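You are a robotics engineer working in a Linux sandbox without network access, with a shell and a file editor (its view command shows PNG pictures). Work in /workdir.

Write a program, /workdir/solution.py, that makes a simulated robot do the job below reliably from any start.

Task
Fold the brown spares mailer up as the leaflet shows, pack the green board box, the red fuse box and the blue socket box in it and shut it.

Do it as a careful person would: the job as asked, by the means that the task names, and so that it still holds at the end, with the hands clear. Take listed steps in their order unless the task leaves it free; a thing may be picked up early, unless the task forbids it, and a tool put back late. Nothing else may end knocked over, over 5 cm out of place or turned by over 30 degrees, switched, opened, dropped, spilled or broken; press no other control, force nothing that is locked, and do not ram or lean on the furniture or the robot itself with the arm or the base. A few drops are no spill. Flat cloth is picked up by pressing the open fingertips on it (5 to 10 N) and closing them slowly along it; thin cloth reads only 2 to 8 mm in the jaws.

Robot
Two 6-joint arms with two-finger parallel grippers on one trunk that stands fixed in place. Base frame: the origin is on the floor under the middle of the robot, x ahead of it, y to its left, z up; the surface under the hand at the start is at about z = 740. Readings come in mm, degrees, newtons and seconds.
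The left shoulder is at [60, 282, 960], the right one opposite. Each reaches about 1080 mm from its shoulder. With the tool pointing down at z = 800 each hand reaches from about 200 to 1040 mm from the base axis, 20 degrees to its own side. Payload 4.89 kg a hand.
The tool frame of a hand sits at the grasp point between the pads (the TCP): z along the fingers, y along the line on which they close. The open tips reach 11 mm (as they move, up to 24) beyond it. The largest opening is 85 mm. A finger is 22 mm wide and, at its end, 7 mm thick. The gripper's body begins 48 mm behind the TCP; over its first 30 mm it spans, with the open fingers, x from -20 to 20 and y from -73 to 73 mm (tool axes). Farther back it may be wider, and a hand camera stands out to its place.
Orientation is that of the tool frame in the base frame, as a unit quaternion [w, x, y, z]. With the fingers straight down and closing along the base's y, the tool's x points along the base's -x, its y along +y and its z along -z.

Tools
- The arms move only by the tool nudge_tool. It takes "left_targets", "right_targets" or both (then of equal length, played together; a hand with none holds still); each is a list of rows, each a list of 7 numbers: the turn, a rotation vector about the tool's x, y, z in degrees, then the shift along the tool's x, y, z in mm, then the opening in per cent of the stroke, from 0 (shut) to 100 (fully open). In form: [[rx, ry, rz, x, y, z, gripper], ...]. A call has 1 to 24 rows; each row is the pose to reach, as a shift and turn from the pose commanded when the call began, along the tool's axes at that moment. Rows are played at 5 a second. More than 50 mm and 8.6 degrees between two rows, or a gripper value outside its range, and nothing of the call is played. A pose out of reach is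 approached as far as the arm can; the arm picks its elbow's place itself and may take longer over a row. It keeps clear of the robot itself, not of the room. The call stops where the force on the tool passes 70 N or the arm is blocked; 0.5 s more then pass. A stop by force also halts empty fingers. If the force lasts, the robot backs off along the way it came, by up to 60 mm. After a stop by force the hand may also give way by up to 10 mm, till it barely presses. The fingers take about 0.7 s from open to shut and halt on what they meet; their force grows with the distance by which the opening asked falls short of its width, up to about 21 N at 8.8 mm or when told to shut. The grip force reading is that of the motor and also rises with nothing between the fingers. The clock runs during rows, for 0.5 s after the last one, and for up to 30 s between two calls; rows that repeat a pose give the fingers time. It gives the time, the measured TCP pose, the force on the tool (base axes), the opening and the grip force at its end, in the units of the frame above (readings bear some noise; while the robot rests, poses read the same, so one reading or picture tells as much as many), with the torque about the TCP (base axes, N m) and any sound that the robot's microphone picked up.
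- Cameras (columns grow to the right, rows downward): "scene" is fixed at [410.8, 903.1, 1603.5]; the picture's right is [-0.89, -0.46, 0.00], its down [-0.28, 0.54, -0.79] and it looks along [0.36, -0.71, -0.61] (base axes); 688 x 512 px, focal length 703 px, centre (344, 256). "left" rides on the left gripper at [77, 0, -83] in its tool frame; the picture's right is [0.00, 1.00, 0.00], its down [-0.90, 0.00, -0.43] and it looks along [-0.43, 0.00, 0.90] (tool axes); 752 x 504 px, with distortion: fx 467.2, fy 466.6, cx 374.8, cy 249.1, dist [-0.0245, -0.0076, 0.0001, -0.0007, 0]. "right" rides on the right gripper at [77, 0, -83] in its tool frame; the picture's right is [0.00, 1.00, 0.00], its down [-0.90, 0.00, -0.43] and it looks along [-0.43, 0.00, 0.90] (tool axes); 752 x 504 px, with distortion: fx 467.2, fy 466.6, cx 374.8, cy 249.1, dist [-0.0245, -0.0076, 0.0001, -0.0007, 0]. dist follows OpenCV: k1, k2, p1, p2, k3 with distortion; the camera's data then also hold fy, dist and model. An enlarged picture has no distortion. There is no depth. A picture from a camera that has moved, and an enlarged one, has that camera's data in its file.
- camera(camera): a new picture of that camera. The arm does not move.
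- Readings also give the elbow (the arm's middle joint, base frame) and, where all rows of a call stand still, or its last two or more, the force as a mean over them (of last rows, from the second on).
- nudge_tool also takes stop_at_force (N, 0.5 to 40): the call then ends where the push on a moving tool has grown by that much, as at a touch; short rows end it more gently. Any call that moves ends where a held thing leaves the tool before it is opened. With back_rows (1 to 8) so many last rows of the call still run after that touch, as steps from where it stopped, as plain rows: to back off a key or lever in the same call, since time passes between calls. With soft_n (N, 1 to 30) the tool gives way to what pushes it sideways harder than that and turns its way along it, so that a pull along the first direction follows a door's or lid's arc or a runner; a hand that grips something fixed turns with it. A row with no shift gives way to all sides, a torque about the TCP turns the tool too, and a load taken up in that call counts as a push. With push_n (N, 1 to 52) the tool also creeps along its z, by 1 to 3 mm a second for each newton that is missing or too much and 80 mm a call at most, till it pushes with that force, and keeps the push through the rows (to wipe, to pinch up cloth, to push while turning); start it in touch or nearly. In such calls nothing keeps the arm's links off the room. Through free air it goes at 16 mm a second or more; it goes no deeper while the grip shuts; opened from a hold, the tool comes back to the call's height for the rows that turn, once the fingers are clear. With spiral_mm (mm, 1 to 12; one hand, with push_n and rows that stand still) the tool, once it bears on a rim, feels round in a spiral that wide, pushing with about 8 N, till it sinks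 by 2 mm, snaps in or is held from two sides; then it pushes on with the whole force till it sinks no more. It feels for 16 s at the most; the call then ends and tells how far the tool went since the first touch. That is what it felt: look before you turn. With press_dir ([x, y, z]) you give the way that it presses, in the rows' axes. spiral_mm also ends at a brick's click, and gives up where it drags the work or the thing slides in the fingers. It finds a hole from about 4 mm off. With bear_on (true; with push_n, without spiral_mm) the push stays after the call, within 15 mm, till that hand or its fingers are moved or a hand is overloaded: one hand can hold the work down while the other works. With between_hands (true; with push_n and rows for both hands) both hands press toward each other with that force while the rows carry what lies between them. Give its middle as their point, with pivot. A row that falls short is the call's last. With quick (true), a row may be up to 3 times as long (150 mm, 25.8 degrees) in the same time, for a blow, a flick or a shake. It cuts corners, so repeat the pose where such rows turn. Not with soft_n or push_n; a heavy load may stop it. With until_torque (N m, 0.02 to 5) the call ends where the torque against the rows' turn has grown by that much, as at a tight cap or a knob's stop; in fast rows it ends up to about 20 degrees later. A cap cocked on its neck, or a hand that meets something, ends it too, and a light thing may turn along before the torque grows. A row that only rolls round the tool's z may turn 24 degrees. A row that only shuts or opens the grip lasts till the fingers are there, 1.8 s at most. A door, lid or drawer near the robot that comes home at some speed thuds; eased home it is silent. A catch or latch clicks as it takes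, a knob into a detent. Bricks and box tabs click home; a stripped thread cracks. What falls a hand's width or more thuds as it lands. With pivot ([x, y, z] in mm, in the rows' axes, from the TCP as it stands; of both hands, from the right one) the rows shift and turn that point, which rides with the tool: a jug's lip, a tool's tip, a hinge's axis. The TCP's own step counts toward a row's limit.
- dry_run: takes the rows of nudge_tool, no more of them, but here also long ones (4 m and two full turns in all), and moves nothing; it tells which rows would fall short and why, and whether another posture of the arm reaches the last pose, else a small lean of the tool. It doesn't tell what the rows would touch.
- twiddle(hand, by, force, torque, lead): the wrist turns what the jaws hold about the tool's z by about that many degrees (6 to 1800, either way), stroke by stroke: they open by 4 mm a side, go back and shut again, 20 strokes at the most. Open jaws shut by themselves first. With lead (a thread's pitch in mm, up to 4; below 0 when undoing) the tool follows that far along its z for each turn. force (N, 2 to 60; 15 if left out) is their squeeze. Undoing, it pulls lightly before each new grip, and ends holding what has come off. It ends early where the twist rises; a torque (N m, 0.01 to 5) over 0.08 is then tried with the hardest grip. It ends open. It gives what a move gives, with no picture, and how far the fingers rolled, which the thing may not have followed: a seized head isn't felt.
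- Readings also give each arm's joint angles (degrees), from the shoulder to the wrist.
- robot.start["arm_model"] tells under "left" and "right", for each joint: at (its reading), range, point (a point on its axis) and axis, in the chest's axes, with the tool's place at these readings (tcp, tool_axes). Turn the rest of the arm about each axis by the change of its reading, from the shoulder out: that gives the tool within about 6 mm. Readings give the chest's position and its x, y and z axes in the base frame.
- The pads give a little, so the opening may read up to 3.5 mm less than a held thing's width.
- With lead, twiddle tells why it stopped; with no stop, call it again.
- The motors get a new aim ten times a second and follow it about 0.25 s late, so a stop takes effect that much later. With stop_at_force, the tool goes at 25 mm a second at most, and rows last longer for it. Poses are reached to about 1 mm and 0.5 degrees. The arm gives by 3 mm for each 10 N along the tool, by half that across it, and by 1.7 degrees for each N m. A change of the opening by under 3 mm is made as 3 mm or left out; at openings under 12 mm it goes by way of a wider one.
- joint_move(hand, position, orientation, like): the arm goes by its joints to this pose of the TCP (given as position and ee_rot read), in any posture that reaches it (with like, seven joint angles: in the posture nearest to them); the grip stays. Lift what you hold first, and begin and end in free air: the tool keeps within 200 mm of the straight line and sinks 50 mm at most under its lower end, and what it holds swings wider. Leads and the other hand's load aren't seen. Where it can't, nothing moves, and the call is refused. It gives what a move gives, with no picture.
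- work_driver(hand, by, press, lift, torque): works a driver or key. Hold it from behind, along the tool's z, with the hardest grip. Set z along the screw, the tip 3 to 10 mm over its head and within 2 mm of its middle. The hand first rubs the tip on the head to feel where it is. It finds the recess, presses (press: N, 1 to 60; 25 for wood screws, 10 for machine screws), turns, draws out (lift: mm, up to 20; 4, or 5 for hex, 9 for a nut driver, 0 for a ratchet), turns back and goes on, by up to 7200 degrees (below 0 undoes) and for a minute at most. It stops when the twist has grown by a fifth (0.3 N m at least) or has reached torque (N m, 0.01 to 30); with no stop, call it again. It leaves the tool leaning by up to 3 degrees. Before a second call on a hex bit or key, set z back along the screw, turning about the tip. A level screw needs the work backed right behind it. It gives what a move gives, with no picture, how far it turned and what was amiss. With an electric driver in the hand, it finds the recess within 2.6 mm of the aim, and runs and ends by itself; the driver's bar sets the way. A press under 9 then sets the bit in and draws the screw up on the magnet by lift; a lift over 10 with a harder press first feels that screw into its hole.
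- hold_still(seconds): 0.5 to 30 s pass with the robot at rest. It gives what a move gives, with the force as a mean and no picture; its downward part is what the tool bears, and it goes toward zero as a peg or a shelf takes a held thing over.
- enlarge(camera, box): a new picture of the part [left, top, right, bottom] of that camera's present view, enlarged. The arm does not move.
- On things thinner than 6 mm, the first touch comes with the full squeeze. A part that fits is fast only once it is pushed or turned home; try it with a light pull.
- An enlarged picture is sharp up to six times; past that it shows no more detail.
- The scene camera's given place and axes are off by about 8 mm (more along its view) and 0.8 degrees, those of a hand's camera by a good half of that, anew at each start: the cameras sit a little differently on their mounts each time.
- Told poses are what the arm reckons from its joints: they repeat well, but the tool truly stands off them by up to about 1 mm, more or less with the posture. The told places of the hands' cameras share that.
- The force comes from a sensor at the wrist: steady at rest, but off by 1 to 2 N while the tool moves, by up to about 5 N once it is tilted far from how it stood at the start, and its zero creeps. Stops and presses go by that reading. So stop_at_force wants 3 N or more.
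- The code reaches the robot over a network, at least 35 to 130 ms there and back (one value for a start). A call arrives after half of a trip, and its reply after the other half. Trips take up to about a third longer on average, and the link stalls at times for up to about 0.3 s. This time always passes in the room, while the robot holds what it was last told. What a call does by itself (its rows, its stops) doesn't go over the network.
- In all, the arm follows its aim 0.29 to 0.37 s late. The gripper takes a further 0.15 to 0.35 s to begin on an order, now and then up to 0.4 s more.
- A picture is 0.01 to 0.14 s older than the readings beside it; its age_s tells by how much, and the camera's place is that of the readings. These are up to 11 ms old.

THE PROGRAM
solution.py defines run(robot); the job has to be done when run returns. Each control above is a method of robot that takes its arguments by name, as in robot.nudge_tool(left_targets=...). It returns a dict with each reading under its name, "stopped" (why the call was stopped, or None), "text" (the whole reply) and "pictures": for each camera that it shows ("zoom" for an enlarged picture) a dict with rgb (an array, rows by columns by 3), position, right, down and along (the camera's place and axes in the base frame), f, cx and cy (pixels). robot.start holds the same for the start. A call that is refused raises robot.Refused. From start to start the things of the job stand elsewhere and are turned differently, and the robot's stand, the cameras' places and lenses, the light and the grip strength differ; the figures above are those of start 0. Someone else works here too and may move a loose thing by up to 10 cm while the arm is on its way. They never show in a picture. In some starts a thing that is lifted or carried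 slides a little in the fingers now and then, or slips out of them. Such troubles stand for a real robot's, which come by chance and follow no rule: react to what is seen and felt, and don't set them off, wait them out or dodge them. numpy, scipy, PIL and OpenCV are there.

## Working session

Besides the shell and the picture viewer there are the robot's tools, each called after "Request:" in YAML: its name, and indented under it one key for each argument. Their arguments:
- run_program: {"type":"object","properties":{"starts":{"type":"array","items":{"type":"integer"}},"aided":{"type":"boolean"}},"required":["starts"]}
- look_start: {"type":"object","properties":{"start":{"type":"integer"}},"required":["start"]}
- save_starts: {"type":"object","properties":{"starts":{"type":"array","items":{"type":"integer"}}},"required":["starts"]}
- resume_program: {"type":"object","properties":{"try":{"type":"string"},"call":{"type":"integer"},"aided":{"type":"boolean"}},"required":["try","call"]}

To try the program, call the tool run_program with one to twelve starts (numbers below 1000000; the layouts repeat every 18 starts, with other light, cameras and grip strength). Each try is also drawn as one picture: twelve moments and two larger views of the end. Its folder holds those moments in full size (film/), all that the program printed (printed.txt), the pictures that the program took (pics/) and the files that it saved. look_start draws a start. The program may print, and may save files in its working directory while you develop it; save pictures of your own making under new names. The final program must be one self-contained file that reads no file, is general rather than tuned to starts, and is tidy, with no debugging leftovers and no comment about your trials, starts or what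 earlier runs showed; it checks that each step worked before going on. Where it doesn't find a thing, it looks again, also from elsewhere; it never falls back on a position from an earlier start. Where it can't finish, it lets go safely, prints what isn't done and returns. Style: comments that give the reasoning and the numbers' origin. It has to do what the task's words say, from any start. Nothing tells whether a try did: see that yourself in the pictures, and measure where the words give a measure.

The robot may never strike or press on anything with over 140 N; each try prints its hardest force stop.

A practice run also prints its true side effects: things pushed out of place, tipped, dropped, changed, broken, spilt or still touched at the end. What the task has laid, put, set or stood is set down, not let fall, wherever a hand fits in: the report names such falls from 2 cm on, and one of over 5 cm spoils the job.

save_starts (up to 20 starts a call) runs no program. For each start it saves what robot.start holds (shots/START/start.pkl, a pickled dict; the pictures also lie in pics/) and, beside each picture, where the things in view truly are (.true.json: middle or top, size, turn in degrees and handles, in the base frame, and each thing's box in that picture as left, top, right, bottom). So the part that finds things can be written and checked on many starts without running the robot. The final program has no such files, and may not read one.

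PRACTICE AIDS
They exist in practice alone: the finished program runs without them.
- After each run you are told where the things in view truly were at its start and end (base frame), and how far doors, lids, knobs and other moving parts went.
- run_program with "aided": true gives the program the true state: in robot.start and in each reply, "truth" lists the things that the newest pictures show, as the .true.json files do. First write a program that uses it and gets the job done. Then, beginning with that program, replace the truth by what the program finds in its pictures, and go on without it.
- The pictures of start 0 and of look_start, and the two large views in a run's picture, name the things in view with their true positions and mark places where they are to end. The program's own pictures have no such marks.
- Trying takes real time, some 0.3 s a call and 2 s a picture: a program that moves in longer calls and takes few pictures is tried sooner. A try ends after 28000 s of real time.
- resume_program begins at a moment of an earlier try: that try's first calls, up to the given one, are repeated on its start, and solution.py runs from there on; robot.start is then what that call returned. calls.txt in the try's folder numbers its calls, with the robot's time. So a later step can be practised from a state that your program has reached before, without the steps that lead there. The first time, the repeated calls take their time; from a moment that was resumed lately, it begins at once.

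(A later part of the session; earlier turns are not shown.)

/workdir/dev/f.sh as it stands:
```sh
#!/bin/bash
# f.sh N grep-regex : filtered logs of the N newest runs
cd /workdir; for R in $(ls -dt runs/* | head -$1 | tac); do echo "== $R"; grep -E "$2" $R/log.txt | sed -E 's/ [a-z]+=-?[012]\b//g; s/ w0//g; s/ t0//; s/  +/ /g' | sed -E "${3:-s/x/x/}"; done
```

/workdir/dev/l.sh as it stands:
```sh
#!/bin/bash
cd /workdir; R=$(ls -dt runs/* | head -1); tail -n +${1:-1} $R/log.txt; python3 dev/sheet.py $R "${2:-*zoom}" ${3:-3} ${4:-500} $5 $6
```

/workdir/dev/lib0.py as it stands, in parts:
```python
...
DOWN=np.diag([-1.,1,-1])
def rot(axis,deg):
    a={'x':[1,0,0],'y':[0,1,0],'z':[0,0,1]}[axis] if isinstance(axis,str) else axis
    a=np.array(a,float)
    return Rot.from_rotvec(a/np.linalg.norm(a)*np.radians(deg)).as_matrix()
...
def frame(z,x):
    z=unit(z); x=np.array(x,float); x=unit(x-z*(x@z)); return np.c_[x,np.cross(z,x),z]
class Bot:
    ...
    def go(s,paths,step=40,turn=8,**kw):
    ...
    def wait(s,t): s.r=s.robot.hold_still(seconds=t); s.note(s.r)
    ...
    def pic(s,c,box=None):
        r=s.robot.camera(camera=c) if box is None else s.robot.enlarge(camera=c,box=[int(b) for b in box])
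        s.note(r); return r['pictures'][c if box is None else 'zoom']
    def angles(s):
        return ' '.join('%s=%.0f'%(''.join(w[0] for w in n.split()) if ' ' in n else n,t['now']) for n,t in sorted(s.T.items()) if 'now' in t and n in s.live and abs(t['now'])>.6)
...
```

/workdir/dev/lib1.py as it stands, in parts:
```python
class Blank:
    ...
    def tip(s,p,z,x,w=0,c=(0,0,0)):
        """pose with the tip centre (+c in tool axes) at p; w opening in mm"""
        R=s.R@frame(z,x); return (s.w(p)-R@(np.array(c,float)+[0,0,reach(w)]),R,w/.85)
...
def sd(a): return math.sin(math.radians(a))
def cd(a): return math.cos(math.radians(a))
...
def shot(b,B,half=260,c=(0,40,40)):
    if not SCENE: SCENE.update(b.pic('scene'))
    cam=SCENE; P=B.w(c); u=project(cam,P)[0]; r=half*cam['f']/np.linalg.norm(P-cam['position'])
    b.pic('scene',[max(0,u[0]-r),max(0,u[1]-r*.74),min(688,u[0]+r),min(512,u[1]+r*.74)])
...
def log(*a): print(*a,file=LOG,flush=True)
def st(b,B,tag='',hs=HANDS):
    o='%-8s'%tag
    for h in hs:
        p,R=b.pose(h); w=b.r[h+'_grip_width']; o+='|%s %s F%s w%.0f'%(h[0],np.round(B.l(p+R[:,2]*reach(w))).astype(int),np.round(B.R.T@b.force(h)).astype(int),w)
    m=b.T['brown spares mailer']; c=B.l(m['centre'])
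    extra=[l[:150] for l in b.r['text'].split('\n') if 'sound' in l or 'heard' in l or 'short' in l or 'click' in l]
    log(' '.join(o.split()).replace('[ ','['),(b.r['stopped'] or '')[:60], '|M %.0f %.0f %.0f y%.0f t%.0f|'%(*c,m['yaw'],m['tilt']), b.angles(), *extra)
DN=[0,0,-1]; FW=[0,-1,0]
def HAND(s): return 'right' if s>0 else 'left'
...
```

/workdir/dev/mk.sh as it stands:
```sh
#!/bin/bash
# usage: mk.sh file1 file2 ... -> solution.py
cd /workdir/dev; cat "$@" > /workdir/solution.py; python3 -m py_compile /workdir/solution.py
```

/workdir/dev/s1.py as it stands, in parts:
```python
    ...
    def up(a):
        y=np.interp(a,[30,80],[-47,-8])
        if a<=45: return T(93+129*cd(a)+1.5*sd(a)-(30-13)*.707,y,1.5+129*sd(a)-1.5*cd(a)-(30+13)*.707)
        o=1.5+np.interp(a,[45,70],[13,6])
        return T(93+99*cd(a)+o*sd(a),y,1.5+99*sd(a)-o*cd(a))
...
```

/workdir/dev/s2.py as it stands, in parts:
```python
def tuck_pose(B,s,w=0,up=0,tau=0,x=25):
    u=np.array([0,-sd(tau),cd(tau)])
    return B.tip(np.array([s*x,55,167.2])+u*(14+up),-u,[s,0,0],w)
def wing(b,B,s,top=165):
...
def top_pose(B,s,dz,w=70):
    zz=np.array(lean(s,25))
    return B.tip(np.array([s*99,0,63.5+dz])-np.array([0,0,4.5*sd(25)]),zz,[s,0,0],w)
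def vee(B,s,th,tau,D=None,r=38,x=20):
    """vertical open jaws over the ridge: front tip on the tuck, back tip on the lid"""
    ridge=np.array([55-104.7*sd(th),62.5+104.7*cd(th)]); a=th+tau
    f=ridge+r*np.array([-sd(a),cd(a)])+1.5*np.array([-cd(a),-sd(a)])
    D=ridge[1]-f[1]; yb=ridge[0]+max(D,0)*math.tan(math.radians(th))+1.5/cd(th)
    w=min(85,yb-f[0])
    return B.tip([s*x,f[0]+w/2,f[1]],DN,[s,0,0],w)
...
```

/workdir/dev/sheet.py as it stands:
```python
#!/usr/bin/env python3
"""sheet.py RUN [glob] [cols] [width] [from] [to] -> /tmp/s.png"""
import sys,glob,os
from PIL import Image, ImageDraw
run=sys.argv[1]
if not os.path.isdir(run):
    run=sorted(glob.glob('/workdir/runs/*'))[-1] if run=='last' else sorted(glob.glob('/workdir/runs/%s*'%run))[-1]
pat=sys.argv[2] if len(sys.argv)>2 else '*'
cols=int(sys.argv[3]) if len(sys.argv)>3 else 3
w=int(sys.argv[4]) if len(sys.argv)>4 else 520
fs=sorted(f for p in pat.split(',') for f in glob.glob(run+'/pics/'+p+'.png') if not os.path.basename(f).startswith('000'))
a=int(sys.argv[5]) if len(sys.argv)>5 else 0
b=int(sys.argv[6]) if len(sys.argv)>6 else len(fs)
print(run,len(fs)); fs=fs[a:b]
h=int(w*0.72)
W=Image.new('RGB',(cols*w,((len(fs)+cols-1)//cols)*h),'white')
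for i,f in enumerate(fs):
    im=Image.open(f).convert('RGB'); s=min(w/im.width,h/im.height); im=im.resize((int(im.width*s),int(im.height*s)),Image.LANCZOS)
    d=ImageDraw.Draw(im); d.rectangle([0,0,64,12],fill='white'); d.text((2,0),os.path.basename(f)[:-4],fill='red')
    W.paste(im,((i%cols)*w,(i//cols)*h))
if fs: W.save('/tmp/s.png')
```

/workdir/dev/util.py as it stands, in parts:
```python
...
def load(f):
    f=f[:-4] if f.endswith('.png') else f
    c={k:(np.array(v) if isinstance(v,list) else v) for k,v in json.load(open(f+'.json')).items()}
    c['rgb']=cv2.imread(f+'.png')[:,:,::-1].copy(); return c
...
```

```bash
cd /workdir; dev/f.sh 1 . 's/ (lbe|lfe|rbe|rfe|liw|riw|low|row|lwt|rwt|fw|bw)=[0-9]+//g'
```

```text
== runs/028_start18
slid |l [-129 -40 255] F[0 0 -1] w26|r [202 -75 159] F[1 -2 -1] |M 0 0 1 y-90|
tuck |l [-25 55 181] F[0 0 0] w3 |M 1 -0 2 y-90|
w40 |r [120 42 122] F[3 0 0] |M -2 -15 5 y-92 t4| rlw=23 tf=4
w90 |r [93 18 122] F[4 -1 -1] |M -1 -13 5 y-91 t3| rlw=78 tf=4
w165 |r [49 33 121] F[3 -3 0] |M 0 0 2 y-90| rlw=164
back |r [177 16 151] F[2 -2 0] |M 0 2 2 y-90| rlw=97
tuck |r [26 56 180] F[0 0 0] w3 |M 0 1 2 y-90| rlw=97
w40 |l [-121 41 122] F[2 3 -4] |M 3 -14 6 y-88 t4| rlw=97
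w90 |l [-94 18 122] F[1 2 -4] |M 3 -12 5 y-89 t4| rlw=97
w165 |l [-50 32 122] F[1 -1 -4] |M 1 2 2 y-90| rlw=97
back |l [-178 17 152] F[3 0 -4] |M 0 2 2 y-90| rlw=97
top |l [-100 1 60] F[2 0 4] w70 |M 1 -0 2 y-90| rlw=97
t30 |l [-100 1 60] F[2 2 3] w71|r [26 47 179] F[3 1 2] w3 |M 2 2 2 y-90| rlw=97
t90 |l [-100 1 59] F[2 2 3] w70|r [27 41 167] F[6 3 4] w3 |M 2 5 2 y-89| lid=3 rlw=97
rel |r [26 -14 214] F[2 3 1] w25 |M 2 5 1 y-89| rlw=97
over |r [20 50 214] F[1 0 -1] w60 |M 2 5 1 y-89| rlw=97
z190 |r [21 48 190] F[0 0 1] w55 |M 2 5 1 y-89| lid=3 rlw=97
z175 |r [21 43 175] F[0 -1 2] w52 |M 2 5 1 y-89| lid=4 rlw=97
z163 |r [21 41 164] F[1 -1 3] w49 |M 2 5 1 y-89| lid=3 rlw=97
z152 |r [21 40 153] F[0 -1 4] w42 |M 2 5 1 y-89| lid=3 rlw=97
v10 |l [-100 1 59] F[1 1 2] w70|r [21 25 144] F[1 0 3] w37 |M 2 5 1 y-89| lid=10 rlw=97
v20 |l [-100 1 59] F[1 1 2] w70|r [21 13 135] F[0 0 5] w38 |M 2 5 1 y-89| lid=18 rlw=97
v30 |l [-100 0 59] F[0 0 3] w70|r [21 3 123] F[3 2 2] w43 |M 2 3 2 y-90| lid=26 rlw=97
v40 |l [-100 0 59] F[1 1 3] w70|r [20 -4 111] F[1 -1 7] w48 |M 2 3 1 y-90| lid=35 rlw=97
v48 |l [-100 0 59] F[1 1 3] w70|r [20 -6 99] F[0 -2 9] w53 |M 2 3 1 y-90| lid=41 rlw=97
v54 |l [-100 0 59] F[1 1 2] w70|r [20 -5 90] F[2 0 9] w63 |M 2 3 1 y-90| lid=45 rlw=96
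v58 |l [-100 0 59] F[1 0 2] w70|r [20 -3 84] F[1 1 7] w70 |M 2 3 1 y-90| lid=49 rlw=96
v62 |l [-100 0 59] F[1 1 2] w70|r [20 1 77] F[-1 1 8] w78 |M 2 4 1 y-90| lid=48 rlw=96
v66 |l [-100 0 59] F[1 0 2] w70|r [20 5 72] F[0 -1 10] w87 |M 2 4 1 y-90| lid=47 rlw=96
```

```bash
cd /workdir; dev/l.sh 100 '*zoom' 1 700 >/dev/null
```

```text
(no output)
```

View /tmp/s.png

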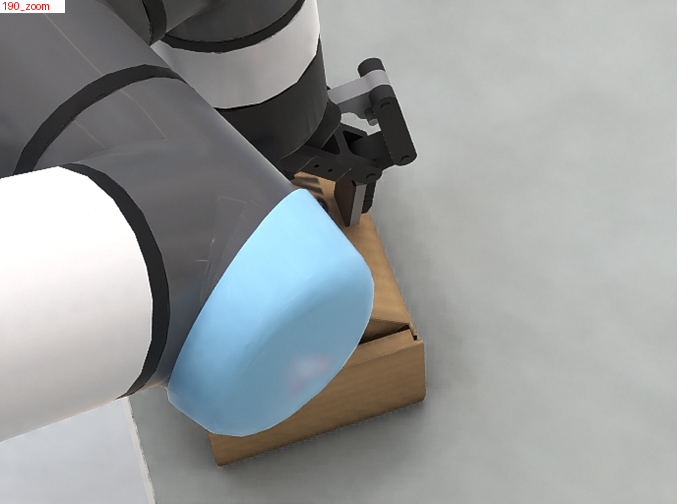

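```bash
cd /workdir; grep -n camera runs/028_start18/calls.txt | tail -5; cd dev; python3 - <<'E'
s=open('s2.py').read()
i=s.index('def vee(')
new='''def vee(B,s,th,tau,r=35,x=20,th0=38):
    """open jaws over the ridge: front tip on the tuck, back tip on the lid"""
    t=min(th,th0); hinge=np.array([0,55,62.5])
    ridge=np.array([-104.7*sd(t),104.7*cd(t)]); a=t+tau
    f=ridge+r*np.array([-sd(a),cd(a)])+1.5*np.array([-cd(a),-sd(a)])
    D=ridge[1]-f[1]; yb=ridge[0]+max(D,0)*math.tan(math.radians(t))+1.5/cd(t)
    w=yb-f[0]; Q=rot('x',th-t)
    return B.tip(hinge+Q@[s*x,f[0]+w/2,f[1]],Q@DN,[s,0,0],w)
def onlid(B,s,th,w,ln=0,a=62,x=20,dz=0):
    """back fingertip on the lid"""
    Q=rot('x',ln)
    return B.tip(np.array([s*x,55-a*sd(th)+1.5*cd(th),62.5+a*cd(th)+1.5*sd(th)+dz])+Q@[0,-w/2,0],Q@DN,[s,0,0],w)
def shut(b,B,s):
    P=HAND(s); H=HAND(-s)
    b.go({H:[top_pose(B,-s,60),top_pose(B,-s,8)]}); b.go({H:[top_pose(B,-s,-8)]},step=3); st(b,B,'top',[H])
    for a0,a1 in ((5,30),(30,90)):
        b.go({P:[tuck_pose(B,s,0,0,a) for a in np.arange(a0,a1+1,5)]}); st(b,B,'t%d'%a1)
    b.wait(3)
    b.go({P:[tuck_pose(B,s,25,0,90)]*3+[tuck_pose(B,s,25,0,55),tuck_pose(B,s,25,70,55)]}); st(b,B,'rel',[P])
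    def J(y,z,w): return B.tip([s*20,y+w/2,z],DN,[s,0,0],w)
    b.go({P:[J(15,260,60)]}); b.go({P:[J(20,215,60)]}); st(b,B,'over',[P])
    for y,z,w in ((20,190,55),(17,175,52),(17,163,48),(19,152,42)):
        b.go({P:[J(y,z,w)]},step=6); st(b,B,'z%d'%z,[P])
    for th in (10,20,30,40,48,54,58,62,67):
        b.go({P:[vee(B,s,th-3,114),vee(B,s,th,114)]},step=5); st(b,B,'v%d'%th)
    for th,w,ln in ((68,48,15),(70,60,0),(78,75,0),(86,75,0),(90,75,0)):
        b.go({P:[onlid(B,s,th,w,ln)]*2},step=4); st(b,B,'p%d'%th,[P])
    b.go({P:[onlid(B,s,90,75,dz=-3)]},step=2); b.wait(10); st(b,B,'home',[P])
    b.go({P:[onlid(B,s,90,75,dz=15)]},step=3); st(b,B,'off',[P])
    b.go({P:[onlid(B,s,90,75,dz=150)],H:[top_pose(B,-s,150)]}); b.wait(10); st(b,B,'clear')
'''
open('s2.py','w').write(s[:i]+new)
E
cat > m.py <<'E'
def run(robot):
    b=Bot(robot); b.grip['right']=0; b.pic('scene'); B=Blank(b); 
    b.go({'left':[B.tip([-250,-60,220],[sd(55),0.3,-cd(55)],[-1,0,0])]}); b.pic('left'); log([n for n in b.live if 'lid' in n or 'tuck' in n])
    shut(b,B,1); b.go({'right':[([450,-350,1050],DOWN)]}); shot(b,B,150); st(b,B,'end')
E
./mk.sh lib0.py lib1.py s1.py s2.py m.py
```

```text
106:106 260.2 s camera
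110:110 267.6 s camera
122:122 302.4 s camera
132:132 328.8 s camera
154:154 371.5 s camera
```

Request:
resume_program:
  try: "028_start18"
  call: 131
  aided: true

```text
start 18: the program ran to its end; ended at 408 s after 37 calls; force stops 0; side effects: none; picture: runs/029_start18/film.png
truly, at the start (base frame, mm): brown spares mailer middle [733.0, 28.0, 741.0], turned -97.0 degrees; green board box middle [936.0, 244.0, 748.0], turned 158.0 degrees; brown spares mailer inside top [737.0, 27.0, 743.0], turned -97.0 degrees; red fuse box middle [762.0, -258.0, 748.0], turned -60.0 degrees; blue socket box middle [898.0, -198.0, 748.0], turned -15.0 degrees; brown spares mailer right front ear middle [637.0, -75.0, 741.0], turned to -0.0 degrees (shut 90.0, open 0.0); brown spares mailer right inner wall middle [709.0, -162.0, 741.0], turned to 0.0 degrees (shut 90.0, open 0.0); brown spares mailer right wall top middle [713.0, -129.0, 741.0], turned to 0.0 degrees (shut 90.0, open 0.0); brown spares mailer right outer wall middle [718.0, -96.0, 741.0], turned to -0.0 degrees (shut 90.0, open 0.0); brown spares mailer front wall middle [650.0, 38.0, 741.0], turned to 0.0 degrees (shut 90.0, open 0.0); brown spares mailer left front ear middle [665.0, 151.0, 741.0], turned to -0.0 degrees (shut 90.0, open 0.0); brown spares mailer left inner wall middle [758.0, 217.0, 741.0], turned to 0.0 degrees (shut 90.0, open 0.0); brown spares mailer left wall top middle [753.0, 184.0, 741.0], turned to 0.0 degrees (shut 90.0, open 0.0); brown spares mailer right back ear middle [801.0, -96.0, 741.0], turned to 0.0 degrees (shut 90.0, open 0.0); brown spares mailer left outer wall middle [749.0, 151.0, 741.0], turned to -0.0 degrees (shut 90.0, open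 0.0); brown spares mailer left back ear middle [830.0, 130.0, 741.0], turned to 0.0 degrees (shut 90.0, open 0.0)
truly, at the end (base frame, mm): brown spares mailer middle [668.0, 1.0, 741.0], turned -91.0 degrees; green board box middle [936.0, 244.0, 748.0], turned 158.0 degrees; red fuse box middle [762.0, -258.0, 748.0], turned -60.0 degrees; blue socket box middle [898.0, -198.0, 748.0], turned -15.0 degrees; brown spares mailer left wall top middle [669.0, 91.0, 803.0], turned to 81.2 degrees (shut 90.0, open 0.0); brown spares mailer left lid wing middle [670.0, 81.0, 778.0], turned to 95.1 degrees (shut 90.0, open 0.0); brown spares mailer left inner wall middle [669.0, 87.0, 774.0], turned to 98.0 degrees (shut 90.0, open 0.0); brown spares mailer left outer wall middle [669.0, 94.0, 772.0], turned to 89.6 degrees (shut 90.0, open 0.0); brown spares mailer lid middle [668.0, 1.0, 801.0], turned to 90.9 degrees (shut 90.0, open 0.0); brown spares mailer left front ear middle [639.0, 92.0, 771.0], turned to 89.5 degrees (shut 90.0, open 0.0); brown spares mailer tuck flap middle [616.0, 2.0, 772.0], turned to 88.7 degrees (shut 90.0, open 0.0); brown spares mailer front wall middle [613.0, 2.0, 772.0], turned to 89.3 degrees (shut 90.0, open 0.0); brown spares mailer back wall middle [721.0, 0.0, 772.0], turned to 91.1 degrees (shut 90.0, open 0.0); brown spares mailer right wall top middle [666.0, -89.0, 803.0], turned to 80.7 degrees (shut 90.0, open 0.0); brown spares mailer right lid wing middle [667.0, -79.0, 778.0], turned to 96.2 degrees (shut 90.0, open 0.0); brown spares mailer right inner wall middle [666.0, -86.0, 774.0], turned to 98.5 degrees (shut 90.0, open 0.0)
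truly, parts that move: brown spares mailer right front ear turns from 90 (shut) to 0 (open) degrees: -0 at the start, -0 to 89.5 on the way, 89.5 at the end; brown spares mailer right inner wall turns from 90 (shut) to 0 (open) degrees: 0 at the start, 0 to 98.5 on the way, 98.5 at the end; brown spares mailer right wall top turns from 90 (shut) to 0 (open) degrees: 0 at the start, 0 to 80.7 on the way, 80.7 at the end; brown spares mailer right outer wall turns from 90 (shut) to 0 (open) degrees: -0 at the start, -0 to 89.6 on the way, 89.6 at the end; brown spares mailer front wall turns from 90 (shut) to 0 (open) degrees: 0 at the start, 0 to 89.5 on the way, 89.3 at the end; brown spares mailer left front ear turns from 90 (shut) to 0 (open) degrees: -0 at the start, -0 to 89.5 on the way, 89.5 at the end; brown spares mailer left inner wall turns from 90 (shut) to 0 (open) degrees: 0 at the start, 0 to 99.3 on the way, 98 at the end; brown spares mailer left wall top turns from 90 (shut) to 0 (open) degrees: 0 at the start, 0 to 81.2 on the way, 81.2 at the end
```

```bash
cd /workdir; dev/f.sh 1 . 's/ (lbe|lfe|rbe|rfe|liw|riw|low|row|lwt|rwt|fw|bw)=[0-9]+//g'; dev/l.sh 100 '*' 2 560 >/dev/null
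```

```text
== runs/029_start18
['tuck flap', 'lid', 'right lid wing', 'left lid wing']
top |l [-98 0 60] F[2 -1 12] w72 |M -0 -1 2 y-90| llw=95 rlw=97
t30 |l [-99 0 60] F[2 0 12] w71|r [24 47 179] F[1 0 0] w3 |M 1 -0 2 y-90| llw=95 rlw=97 tf=28
t90 |l [-98 0 60] F[2 1 12] w71|r [26 40 168] F[4 3 3] w3 |M 2 1 2 y-90 t1| llw=95 rlw=97 tf=89
rel |r [25 -14 215] F[3 3 2] w25 |M 1 2 2 y-90| llw=95 rlw=97 tf=49
over |r [20 50 215] F[0 0 0] w60 |M 1 2 2 y-90| llw=95 rlw=97 tf=49
z190 |r [20 48 190] F[0 0 1] w55 |M 1 2 1 y-90| llw=95 lid=3 rlw=97 tf=56
z175 |r [20 42 176] F[1 -1 2] w52 |M 1 2 1 y-90| llw=95 lid=3 rlw=97 tf=74
z163 |r [20 40 165] F[1 0 3] w49 |M 1 2 1 y-90| llw=95 lid=3 rlw=97 tf=91
z152 |r [20 39 153] F[0 -1 4] w42 |M 1 2 1 y-90| llw=95 lid=3 rlw=97 tf=109
v10 |l [-98 1 60] F[0 0 1] w69|r [20 26 149] F[0 0 4] w33 stopped in row 4 (right hand): the held thing left the tool; |M 1 2 1 y-90| llw=95 lid=12 rlw=97 tf=110
v20 |l [-98 1 60] F[1 1 1] w69|r [20 14 136] F[1 0 5] w34 |M 1 2 1 y-90| llw=95 lid=17 rlw=96 tf=117
v30 |l [-98 1 60] F[1 1 1] w69|r [20 4 126] F[0 0 7] w40 |M 1 2 1 y-90| llw=95 lid=25 rlw=96 tf=115
v40 |l [-98 1 60] F[1 1 1] w70|r [20 -6 111] F[0 -1 3] w42 |M 2 1 1 y-90| llw=95 lid=37 rlw=96 tf=117
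v48 |l [-98 1 60] F[1 0 1] w69|r [20 -11 102] F[1 0 3] w41 |M 2 1 1 y-90| llw=95 lid=44 rlw=96 tf=120
v54 |l [-98 1 60] F[1 1 0] w69|r [20 -15 95] F[1 1 4] w41 |M 2 2 1 y-90| llw=95 lid=50 rlw=96 tf=119
v58 |l [-98 1 60] F[2 1 0] w69|r [20 -17 90] F[3 1 5] w42 |M 2 2 1 y-90| llw=95 lid=54 rlw=96 tf=119
v62 |l [-98 1 60] F[1 1 0] w69|r [20 -19 85] F[0 0 4] w42 |M 2 2 1 y-90| llw=95 lid=59 rlw=96 tf=118
v67 |l [-98 1 60] F[1 1 1] w69|r [20 -21 78] F[4 2 4] w42 |M 2 2 1 y-90| llw=95 lid=64 rlw=96 tf=118
p68 |r [20 -25 80] F[1 1 2] w49 |M 2 4 1 y-90| llw=95 lid=66 rlw=96 tf=105
p70 |r [20 -32 85] F[1 0 2] w61 |M 3 2 1 y-91| llw=95 lid=66 rlw=96 tf=104
p78 |r [20 -43 76] F[1 1 1] w75 |M 4 -0 1 y-91| llw=95 lid=74 rlw=96 tf=102
p86 |r [20 -44 68] F[0 0 2] w75 |M 4 -0 1 y-91| llw=95 lid=83 rlw=96 tf=96
p90 |r [20 -44 65] F[0 0 4] w76 |M 4 -0 1 y-91| llw=95 lid=86 rlw=96 tf=94
home |r [20 -44 60] F[0 -1 2] w75 |M 4 -0 1 y-91| llw=95 lid=91 rlw=96 tf=89
off |r [20 -44 78] F[0 0 0] w75 |M 4 -0 1 y-91| llw=95 lid=91 rlw=96 tf=89
clear |l [-99 0 217] F[2 0 -2] w69|r [20 -44 213] F[0 0 -1] w75 |M 4 -0 1 y-91| llw=95 lid=91 rlw=96 tf=89
end |l [-99 0 217] F[1 0 -2] w69|r [355 -219 293] F[0 0 0] w75 |M 4 -0 1 y-91| llw=95 lid=91 rlw=96 tf=89
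```

View /tmp/s.png

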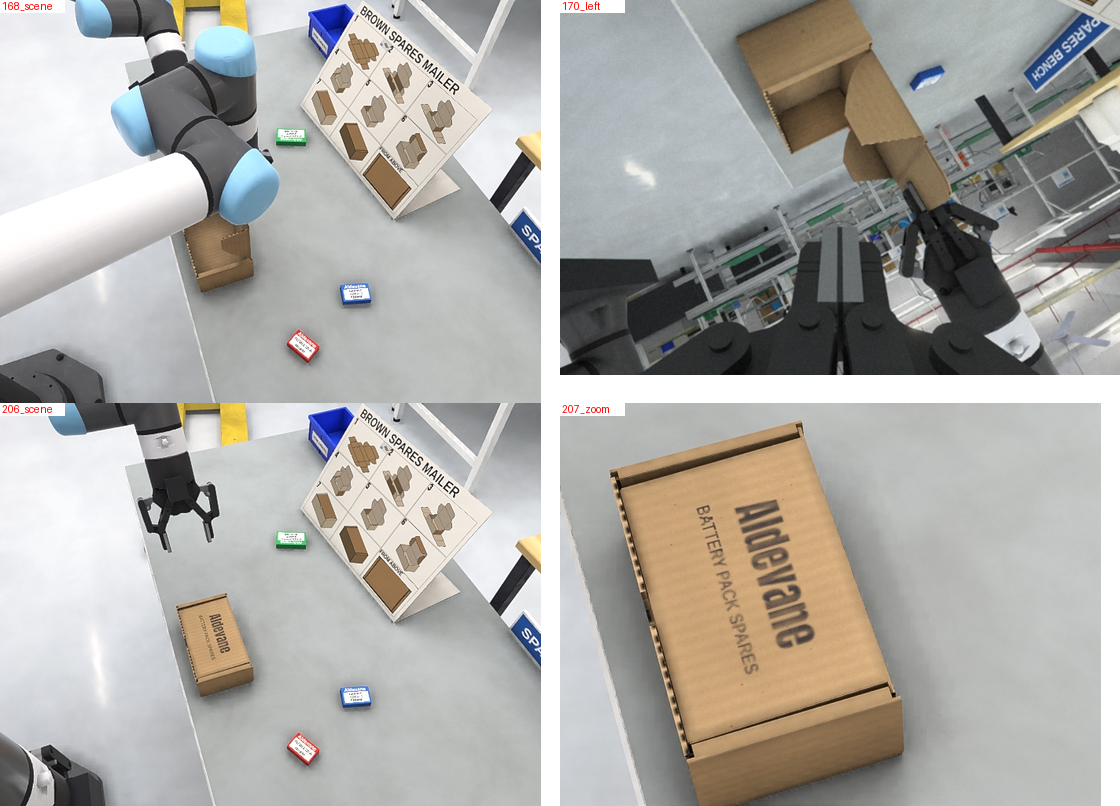

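```bash
cd /workdir
cat > /tmp/t.py <<'E'
import json,glob,pickle,numpy as np
for i in range(18):
    T={}
    for f in glob.glob(f'/workdir/shots/{i}/**/*.true.json',recursive=True):
        d=json.load(open(f)); d=d if isinstance(d,list) else d.get('things',d)
        for x in d: T[x['name']]=x
    s=pickle.load(open(f'/workdir/shots/{i}/start.pkl','rb'))
    o=f'{i:2d} '
    for n in ('brown spares mailer','green board box','red fuse box','blue socket box'):
        x=T.get(n); o+=('(%4d,%4d,%d) %4d %s| '%(*x['centre'],x['yaw'],'x'.join('%d'%v for v in x['size'])) if x else 'none | ')
    print(o,np.round(s['left_position']).astype(int),np.round(s['right_position']).astype(int))
print(s['arm_model']['left'])
E
python3 /tmp/t.py; ls shots/2 shots/2/pics
```

```text
 0 ( 733,  28,741)  -97 186x108x3| ( 936, 244,748)  158 75x46x16| ( 762,-258,748)  -60 50x34x16| ( 898,-198,748)  -15 55x36x16|  [646 287 992] [ 592 -225  983]
 1 ( 819,   4,741)   64 186x108x3| ( 960, 376,748)  -15 75x46x16| ( 876,-273,748)   96 50x34x16| (1006,-285,748)  -73 55x36x16|  [ 559  211 1052] [ 560 -259 1035]
 2 ( 860,  87,741)   97 186x108x3| ( 985, 328,748)   -1 75x46x16| ( 761,-225,748)  147 50x34x16| ( 850,-287,748) -143 55x36x16|  [ 641  263 1082] [ 563 -268 1016]
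 3 ( 719,  18,741) -112 186x108x3| ( 835, 382,748) -151 75x46x16| ( 815,-275,748) -133 50x34x16| ( 921,-327,748) -154 55x36x16|  [ 667  260 1077] [ 534 -281 1058]
 4 ( 728,-108,741)  -91 186x108x3| ( 811, 345,748) -120 75x46x16| ( 915,-387,748)  154 50x34x16| ( 957,-276,748) -110 55x36x16|  [ 541  145 1057] [ 600 -330 1080]
 5 ( 721, 104,741) -122 186x108x3| ( 937, 351,748)   -3 75x46x16| ( 764,-249,748)  -36 50x34x16| (1020,-225,748)  158 55x36x16|  [ 585  245 1024] [ 540 -152 1078]
 6 ( 741,  87,741)  141 186x108x3| ( 837, 374,748)   86 75x46x16| ( 788,-162,748)  104 50x34x16| ( 835,-269,748) -100 55x36x16|  [ 554  217 1042] [ 690 -317 1046]
 7 ( 792, 195,741)  -30 186x108x3| (1047, 430,748)  -93 75x46x16| ( 786, -29,748) -153 50x34x16| ( 988, -50,748)  -15 55x36x16|  [ 519  386 1080] [ 553  -93 1017]
 8 ( 763,  98,741)  -99 186x108x3| ( 911, 307,748)  147 75x46x16| ( 989, -91,748)  147 50x34x16| (1018,-252,748)  -13 55x36x16|  [ 522  205 1017] [ 638 -180 1061]
 9 ( 675,   4,741)  -85 186x108x3| ( 927, 263,748)   43 75x46x16| ( 874,-230,748)    3 50x34x16| ( 783,-346,748)  179 55x36x16|  [572 248 985] [ 692 -386 1051]
10 ( 762, -92,741)  -98 186x108x3| ( 920, 238,748)   76 75x46x16| ( 923,-313,748)  -18 50x34x16| (1046,-281,748)  -49 55x36x16|  [ 548  120 1066] [ 675 -379 1064]
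11 ( 777, -24,741)    3 186x108x3| (1028, 338,748)   79 75x46x16| ( 875,-185,748) -164 50x34x16| ( 941,-357,748)  -41 55x36x16|  [ 686  279 1044] [ 595 -314 1057]
12 ( 714, 127,741)  -84 186x108x3| ( 860, 342,748)   48 75x46x16| ( 985,-190,748) -153 50x34x16| ( 887,-124,748)   87 55x36x16|  [ 636  363 1072] [ 556 -220 1034]
13 ( 822, 150,741)   69 186x108x3| (1046, 227,748)  -34 75x46x16| ( 726,-243,748)  -25 50x34x16| ( 707,-130,748)  -26 55x36x16|  [609 332 992] [ 529 -184 1044]
14 ( 753, 130,741)  -95 186x108x3| ( 937, 347,748)  -73 75x46x16| ( 829,-148,748) -126 50x34x16| ( 805,-242,748)  -31 55x36x16|  [ 661  373 1069] [ 540 -153 1027]
15 ( 713,  37,741)  -60 186x108x3| ( 823, 413,748)  -93 75x46x16| ( 941,-184,748) -113 50x34x16| ( 774,-364,748)   15 55x36x16|  [668 247 985] [ 697 -311 1046]
16 ( 757, 145,741) -115 186x108x3| ( 739, 387,748)  112 75x46x16| ( 979,-223,748)   94 50x34x16| ( 859,-360,748)   12 55x36x16|  [ 575  222 1022] [ 522 -201  984]
17 ( 723,  54,741)  -92 186x108x3| ( 813, 402,748)   35 75x46x16| ( 987, -73,748) -172 50x34x16| (1038,-139,748) -175 55x36x16|  [ 580  330 1060] [ 711 -323  984]
{'at': [-4.85, 3.73, 0.0, 98.39, 102.08, 89.96, -4.86], 'range': [[-170.0, 170.0], [-95.0, 112.0], [0.0, 0.0], [2.0, 164.0], [-66.0, 273.0], [-170.0, 170.0], [-175.0, 175.0]], 'point': [[60.0, 420.0, 0.0], [71.7, 282.5, 0.0], [71.7, 282.5, 0.0], [88.2, 415.4, 424.1], [470.1, 447.8, 341.7], [480.8, 321.2, 341.7], [580.4, 329.6, 241.7]], 'axis': [[0.0, 0.0, -1.0], [-0.0846, 0.9964, 0.0], [0.0, 0.0, 0.0], [-0.0846, 0.9964, 0.0], [0.0846, -0.9964, 0.0], [0.9964, 0.0846, -0.0008], [0.0008, 0.0008, 1.0]], 'slides': [False, False, False, False, False, False, False], 'tcp': [580.3, 329.5, 99.6], 'tool_axes': [[-1.0, 0.0001, 0.0008], [0.0001, 1.0, -0.0008], [-0.0008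, -0.0008, -1.0]]}
shots/2:
pics
start.pkl

shots/2/pics:
000_left.json
000_left.png
000_left.true.json
000_right.json
000_right.png
000_right.true.json
000_scene.json
000_scene.png
000_scene.true.json
```

```bash
cd /workdir; python3 -c "
import cv2,numpy as np
R=[]
for i in (2,13):
    r=[cv2.resize(cv2.imread(f'shots/{i}/pics/000_{c}.png'),(500,350)) for c in ('scene','left','right')]
    R.append(np.hstack(r))
cv2.imwrite('/tmp/s.png',np.vstack(R))"
```

```text
(no output)
```

View /tmp/s.png

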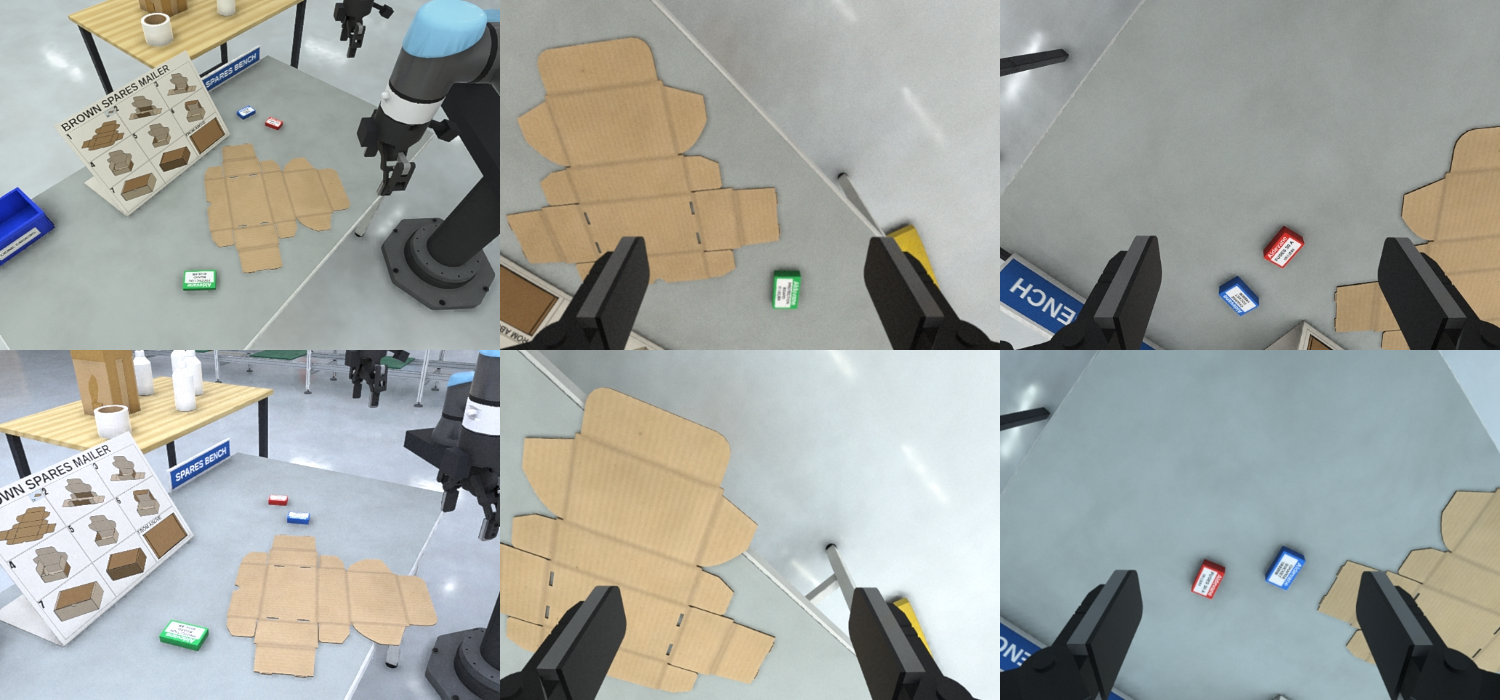

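```bash
cd /workdir
cd dev; cat > p1_base.py <<'E'
"""Fold the spares mailer, pack three boxes in it and shut it.

Flat card cannot be pinched off a bench, so the blank is slid to the bench's
front edge, where a finger gets under its panels.  One hand holds while the
other folds.  Card springs back to a good half of the angle it was held at, so
whatever must stand by itself is overfolded and held for some seconds.

Lengths are in mm, angles in degrees.  The mailer's frame has its origin on the
bench under the middle of the floor panel, X to the right along the long walls,
Y toward the lid and Z up.  A side is +1 (right) or -1 (left); each hand works
on its own side, so most moves are written once and mirrored.
"""
import math
from collections import namedtuple

import cv2
import numpy as np
from scipy.spatial.transform import Rotation

BENCH_Z = 740.0                      # from the robot's description
SIDES = (-1, 1)
HAND = {-1: "left", 1: "right"}
DOWN, FRONT = (0, 0, -1), (0, -1, 0)
OPEN = 85.0                          # the jaws' stroke


class GiveUp(Exception):
    """A step failed and cannot be mended."""


# ------------------------------------------------------------------ geometry

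def sind(a):
    return math.sin(math.radians(a))


def cosd(a):
    return math.cos(math.radians(a))


def wrap(a, period=360):
    return (a + period / 2) % period - period / 2


def unit(v):
    v = np.asarray(v, float)
    return v / np.linalg.norm(v, axis=-1, keepdims=True)


def turn(axis, angle):
    return Rotation.from_rotvec(unit(axis) * math.radians(angle)).as_matrix()


def lean(side, angle):
    """Direction of fingers whose wrist leans out to that side."""
    return np.array([-side * sind(angle), 0, -cosd(angle)])


def tip_reach(width):
    """How far the tips stand beyond the TCP: 24 mm shut, 11 mm open, on a 57 mm link."""
    return math.sqrt(57 ** 2 - (width / 2 - 6) ** 2) - 32.7


Pose = namedtuple("Pose", "tcp axes width")


class Frame:
    """A place and heading on the bench."""

    def __init__(self, x, y, yaw):
        self.x, self.y, self.yaw = float(x), float(y), float(yaw)
        self.origin = np.array([x, y, BENCH_Z], float)
        self.axes = turn((0, 0, 1), yaw)

    def world(self, points):
        return np.asarray(points, float) @ self.axes.T + self.origin

    def local(self, points):
        return (np.asarray(points, float) - self.origin) @ self.axes

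    def moved(self, dx, dy, dyaw=0):
        return Frame(*self.world((dx, dy, 0))[:2], self.yaw + dyaw)

    def pose(self, tip, along, camera=FRONT, width=0):
        """Hand pose from the point between the fingertips, the fingers'
        direction and the side on which the hand's camera stands out."""
        z = unit(along)
        x = unit(np.asarray(camera, float) - z * (z @ camera))
        axes = self.axes @ np.column_stack([x, np.cross(z, x), z])
        return Pose(self.world(tip) - axes[:, 2] * tip_reach(width), axes, width)


# --------------------------------------------------------------- the mailer
# The die-cut's outline and creases, measured in pictures of the flat blank.

CARD = 3.0                           # thickness; creases hinge in its middle
WALL_Y, SIDE_X, EAR_X, WING_X = 54.0, 93.0, 90.0, 82.0
WALL_TOP, LID_LENGTH = 62.5, 104.7
BALANCE_Y = 56.0                     # centre of the flat blank's area

Panel = namedtuple("Panel", "parent crease axis outline")


def rectangle(x0, x1, y0, y1):
    return [(x0, y0), (x1, y0), (x1, y1), (x0, y1)]


def die_cut():
    """The panels by name, each after the one it hangs on."""
    tuck = [(78.5, 219.7), (78.5, 256), (75.8, 266), (68.5, 273.3), (58.5, 276)]
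    ear = [(90, 57.5), (138, 57), (140.5, 60), (140.5, 98), (115, 112), (90, 113)]
    wing = [(82, 117.5), (97, 121), (110, 130), (122, 143), (135, 164), (135, 195), (82, 213)]
    panels = {
        "floor": Panel(None, None, None, rectangle(-93, 93, -54, 54)),
        "front": Panel("floor", (0, -54), (-1, 0, 0), rectangle(-90.5, 90.5, -115, -54)),
        "back": Panel("floor", (0, 54), (1, 0, 0), rectangle(-90.5, 90.5, 54, 115)),
        "lid": Panel("back", (0, 115), (1, 0, 0), rectangle(-82.5, 82.5, 115, 219.7)),
        "tuck": Panel("lid", (0, 219.7), (1, 0, 0), tuck + [(-x, y) for x, y in tuck[::-1]]),
    }
    for side in SIDES:
        for name, parent, outline in (
                ("front ear", "front", [(x, -y) for x, y in ear]),
                ("back ear", "back", ear),
                ("outer", "floor", rectangle(93, 154.3, -55, 55)),
                ("top", ("outer", side), rectangle(154.3, 161.1, -54, 54)),
                ("inner", ("top", side), [(161.1, -52.5), (221, -49), (221, 49), (161.1, 52.5)]),
                ("wing", "lid", wing)):
            panels[name, side] = Panel(parent, (side * outline[0][0], 0), (0, -side, 0),
                                       [(side * x, y) for x, y in outline])
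    return panels


PANELS = die_cut()


def folded(frame, angles):
    """Each panel's (axes, origin) in the base frame with the creases at these angles."""
    places = {}
    for name, panel in PANELS.items():
        if panel.parent is None:
            places[name] = frame.axes, frame.world((0, 0, CARD / 2))
            continue
        axes, origin = places[panel.parent]
        crease = np.array([*panel.crease, 0])
        bend = turn(panel.axis, angles.get(name, 0))
        places[name] = axes @ bend, origin + axes @ (crease - bend @ crease)
    return places


Item = namedtuple("Item", "name size tint")
# Sizes are measured in the pictures; the tint weighs the logs of red, green and blue.
GREEN = Item("green board box", (75, 46, 16), (-1, 1, 0))
RED = Item("red fuse box", (50, 34, 16), (1, -1, 0))
BLUE = Item("blue socket box", (55, 36, 16), (-1, 0, 1))
ITEMS = (GREEN, RED, BLUE)
BROWN = (1, 0, -1)
E
cat > /tmp/t.py <<'E'
import pickle,numpy as np,cv2,json
exec(open('/workdir/dev/lib0.py').read())
for i in range(18):
    s=pickle.load(open(f'/workdir/shots/{i}/start.pkl','rb')); o=f'{i:2d}'
    for cn in ('left','right'):
        c=s['pictures'][cn]; L=np.log(cv2.GaussianBlur(c['rgb'].astype(np.float32),(0,0),1)+10); m=np.median(L.reshape(-1,3),0)
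        T=json.load(open(f'/workdir/shots/{i}/pics/000_{cn}.true.json')); T=T if isinstance(T,list) else T['things']
        g=np.percentile(L[...,0]-L[...,2],30); o+=' | %s g%.2f lum%d'%(cn[0],g,np.exp(m.mean()))
        for t in T:
            n=t['name']
            if n in('green board box','red fuse box','blue socket box','brown spares mailer'):
                b=np.array(t['box']).astype(int); p=L[max(0,b[1]):b[3],max(0,b[0]):b[2]].reshape(-1,3)
                if len(p)<50: continue
                p=p-m; tint=dict(gr=(-1,1,0),re=(1,-1,0),bl=(-1,0,1),br=(1,0,-1))[n[:2]]; f=p@tint; k=f>np.percentile(f,75); q=np.median(p[k],0)
                o+=' %s(%.2f %.2f)'%(n[:2],q[0]-q[1],q[2]-q[1])
    print(o)
print({k:(v if k!='rgb' else 0) for k,v in c.items()})
E
python3 /tmp/t.py
```

```text
Traceback (most recent call last):
  File "/tmp/t.py", line 12, in <module>
    b=np.array(t['box']).astype(int); p=L[max(0,b[1]):b[3],max(0,b[0]):b[2]].reshape(-1,3)
               ~^^^^^^^
KeyError: 'box'
```

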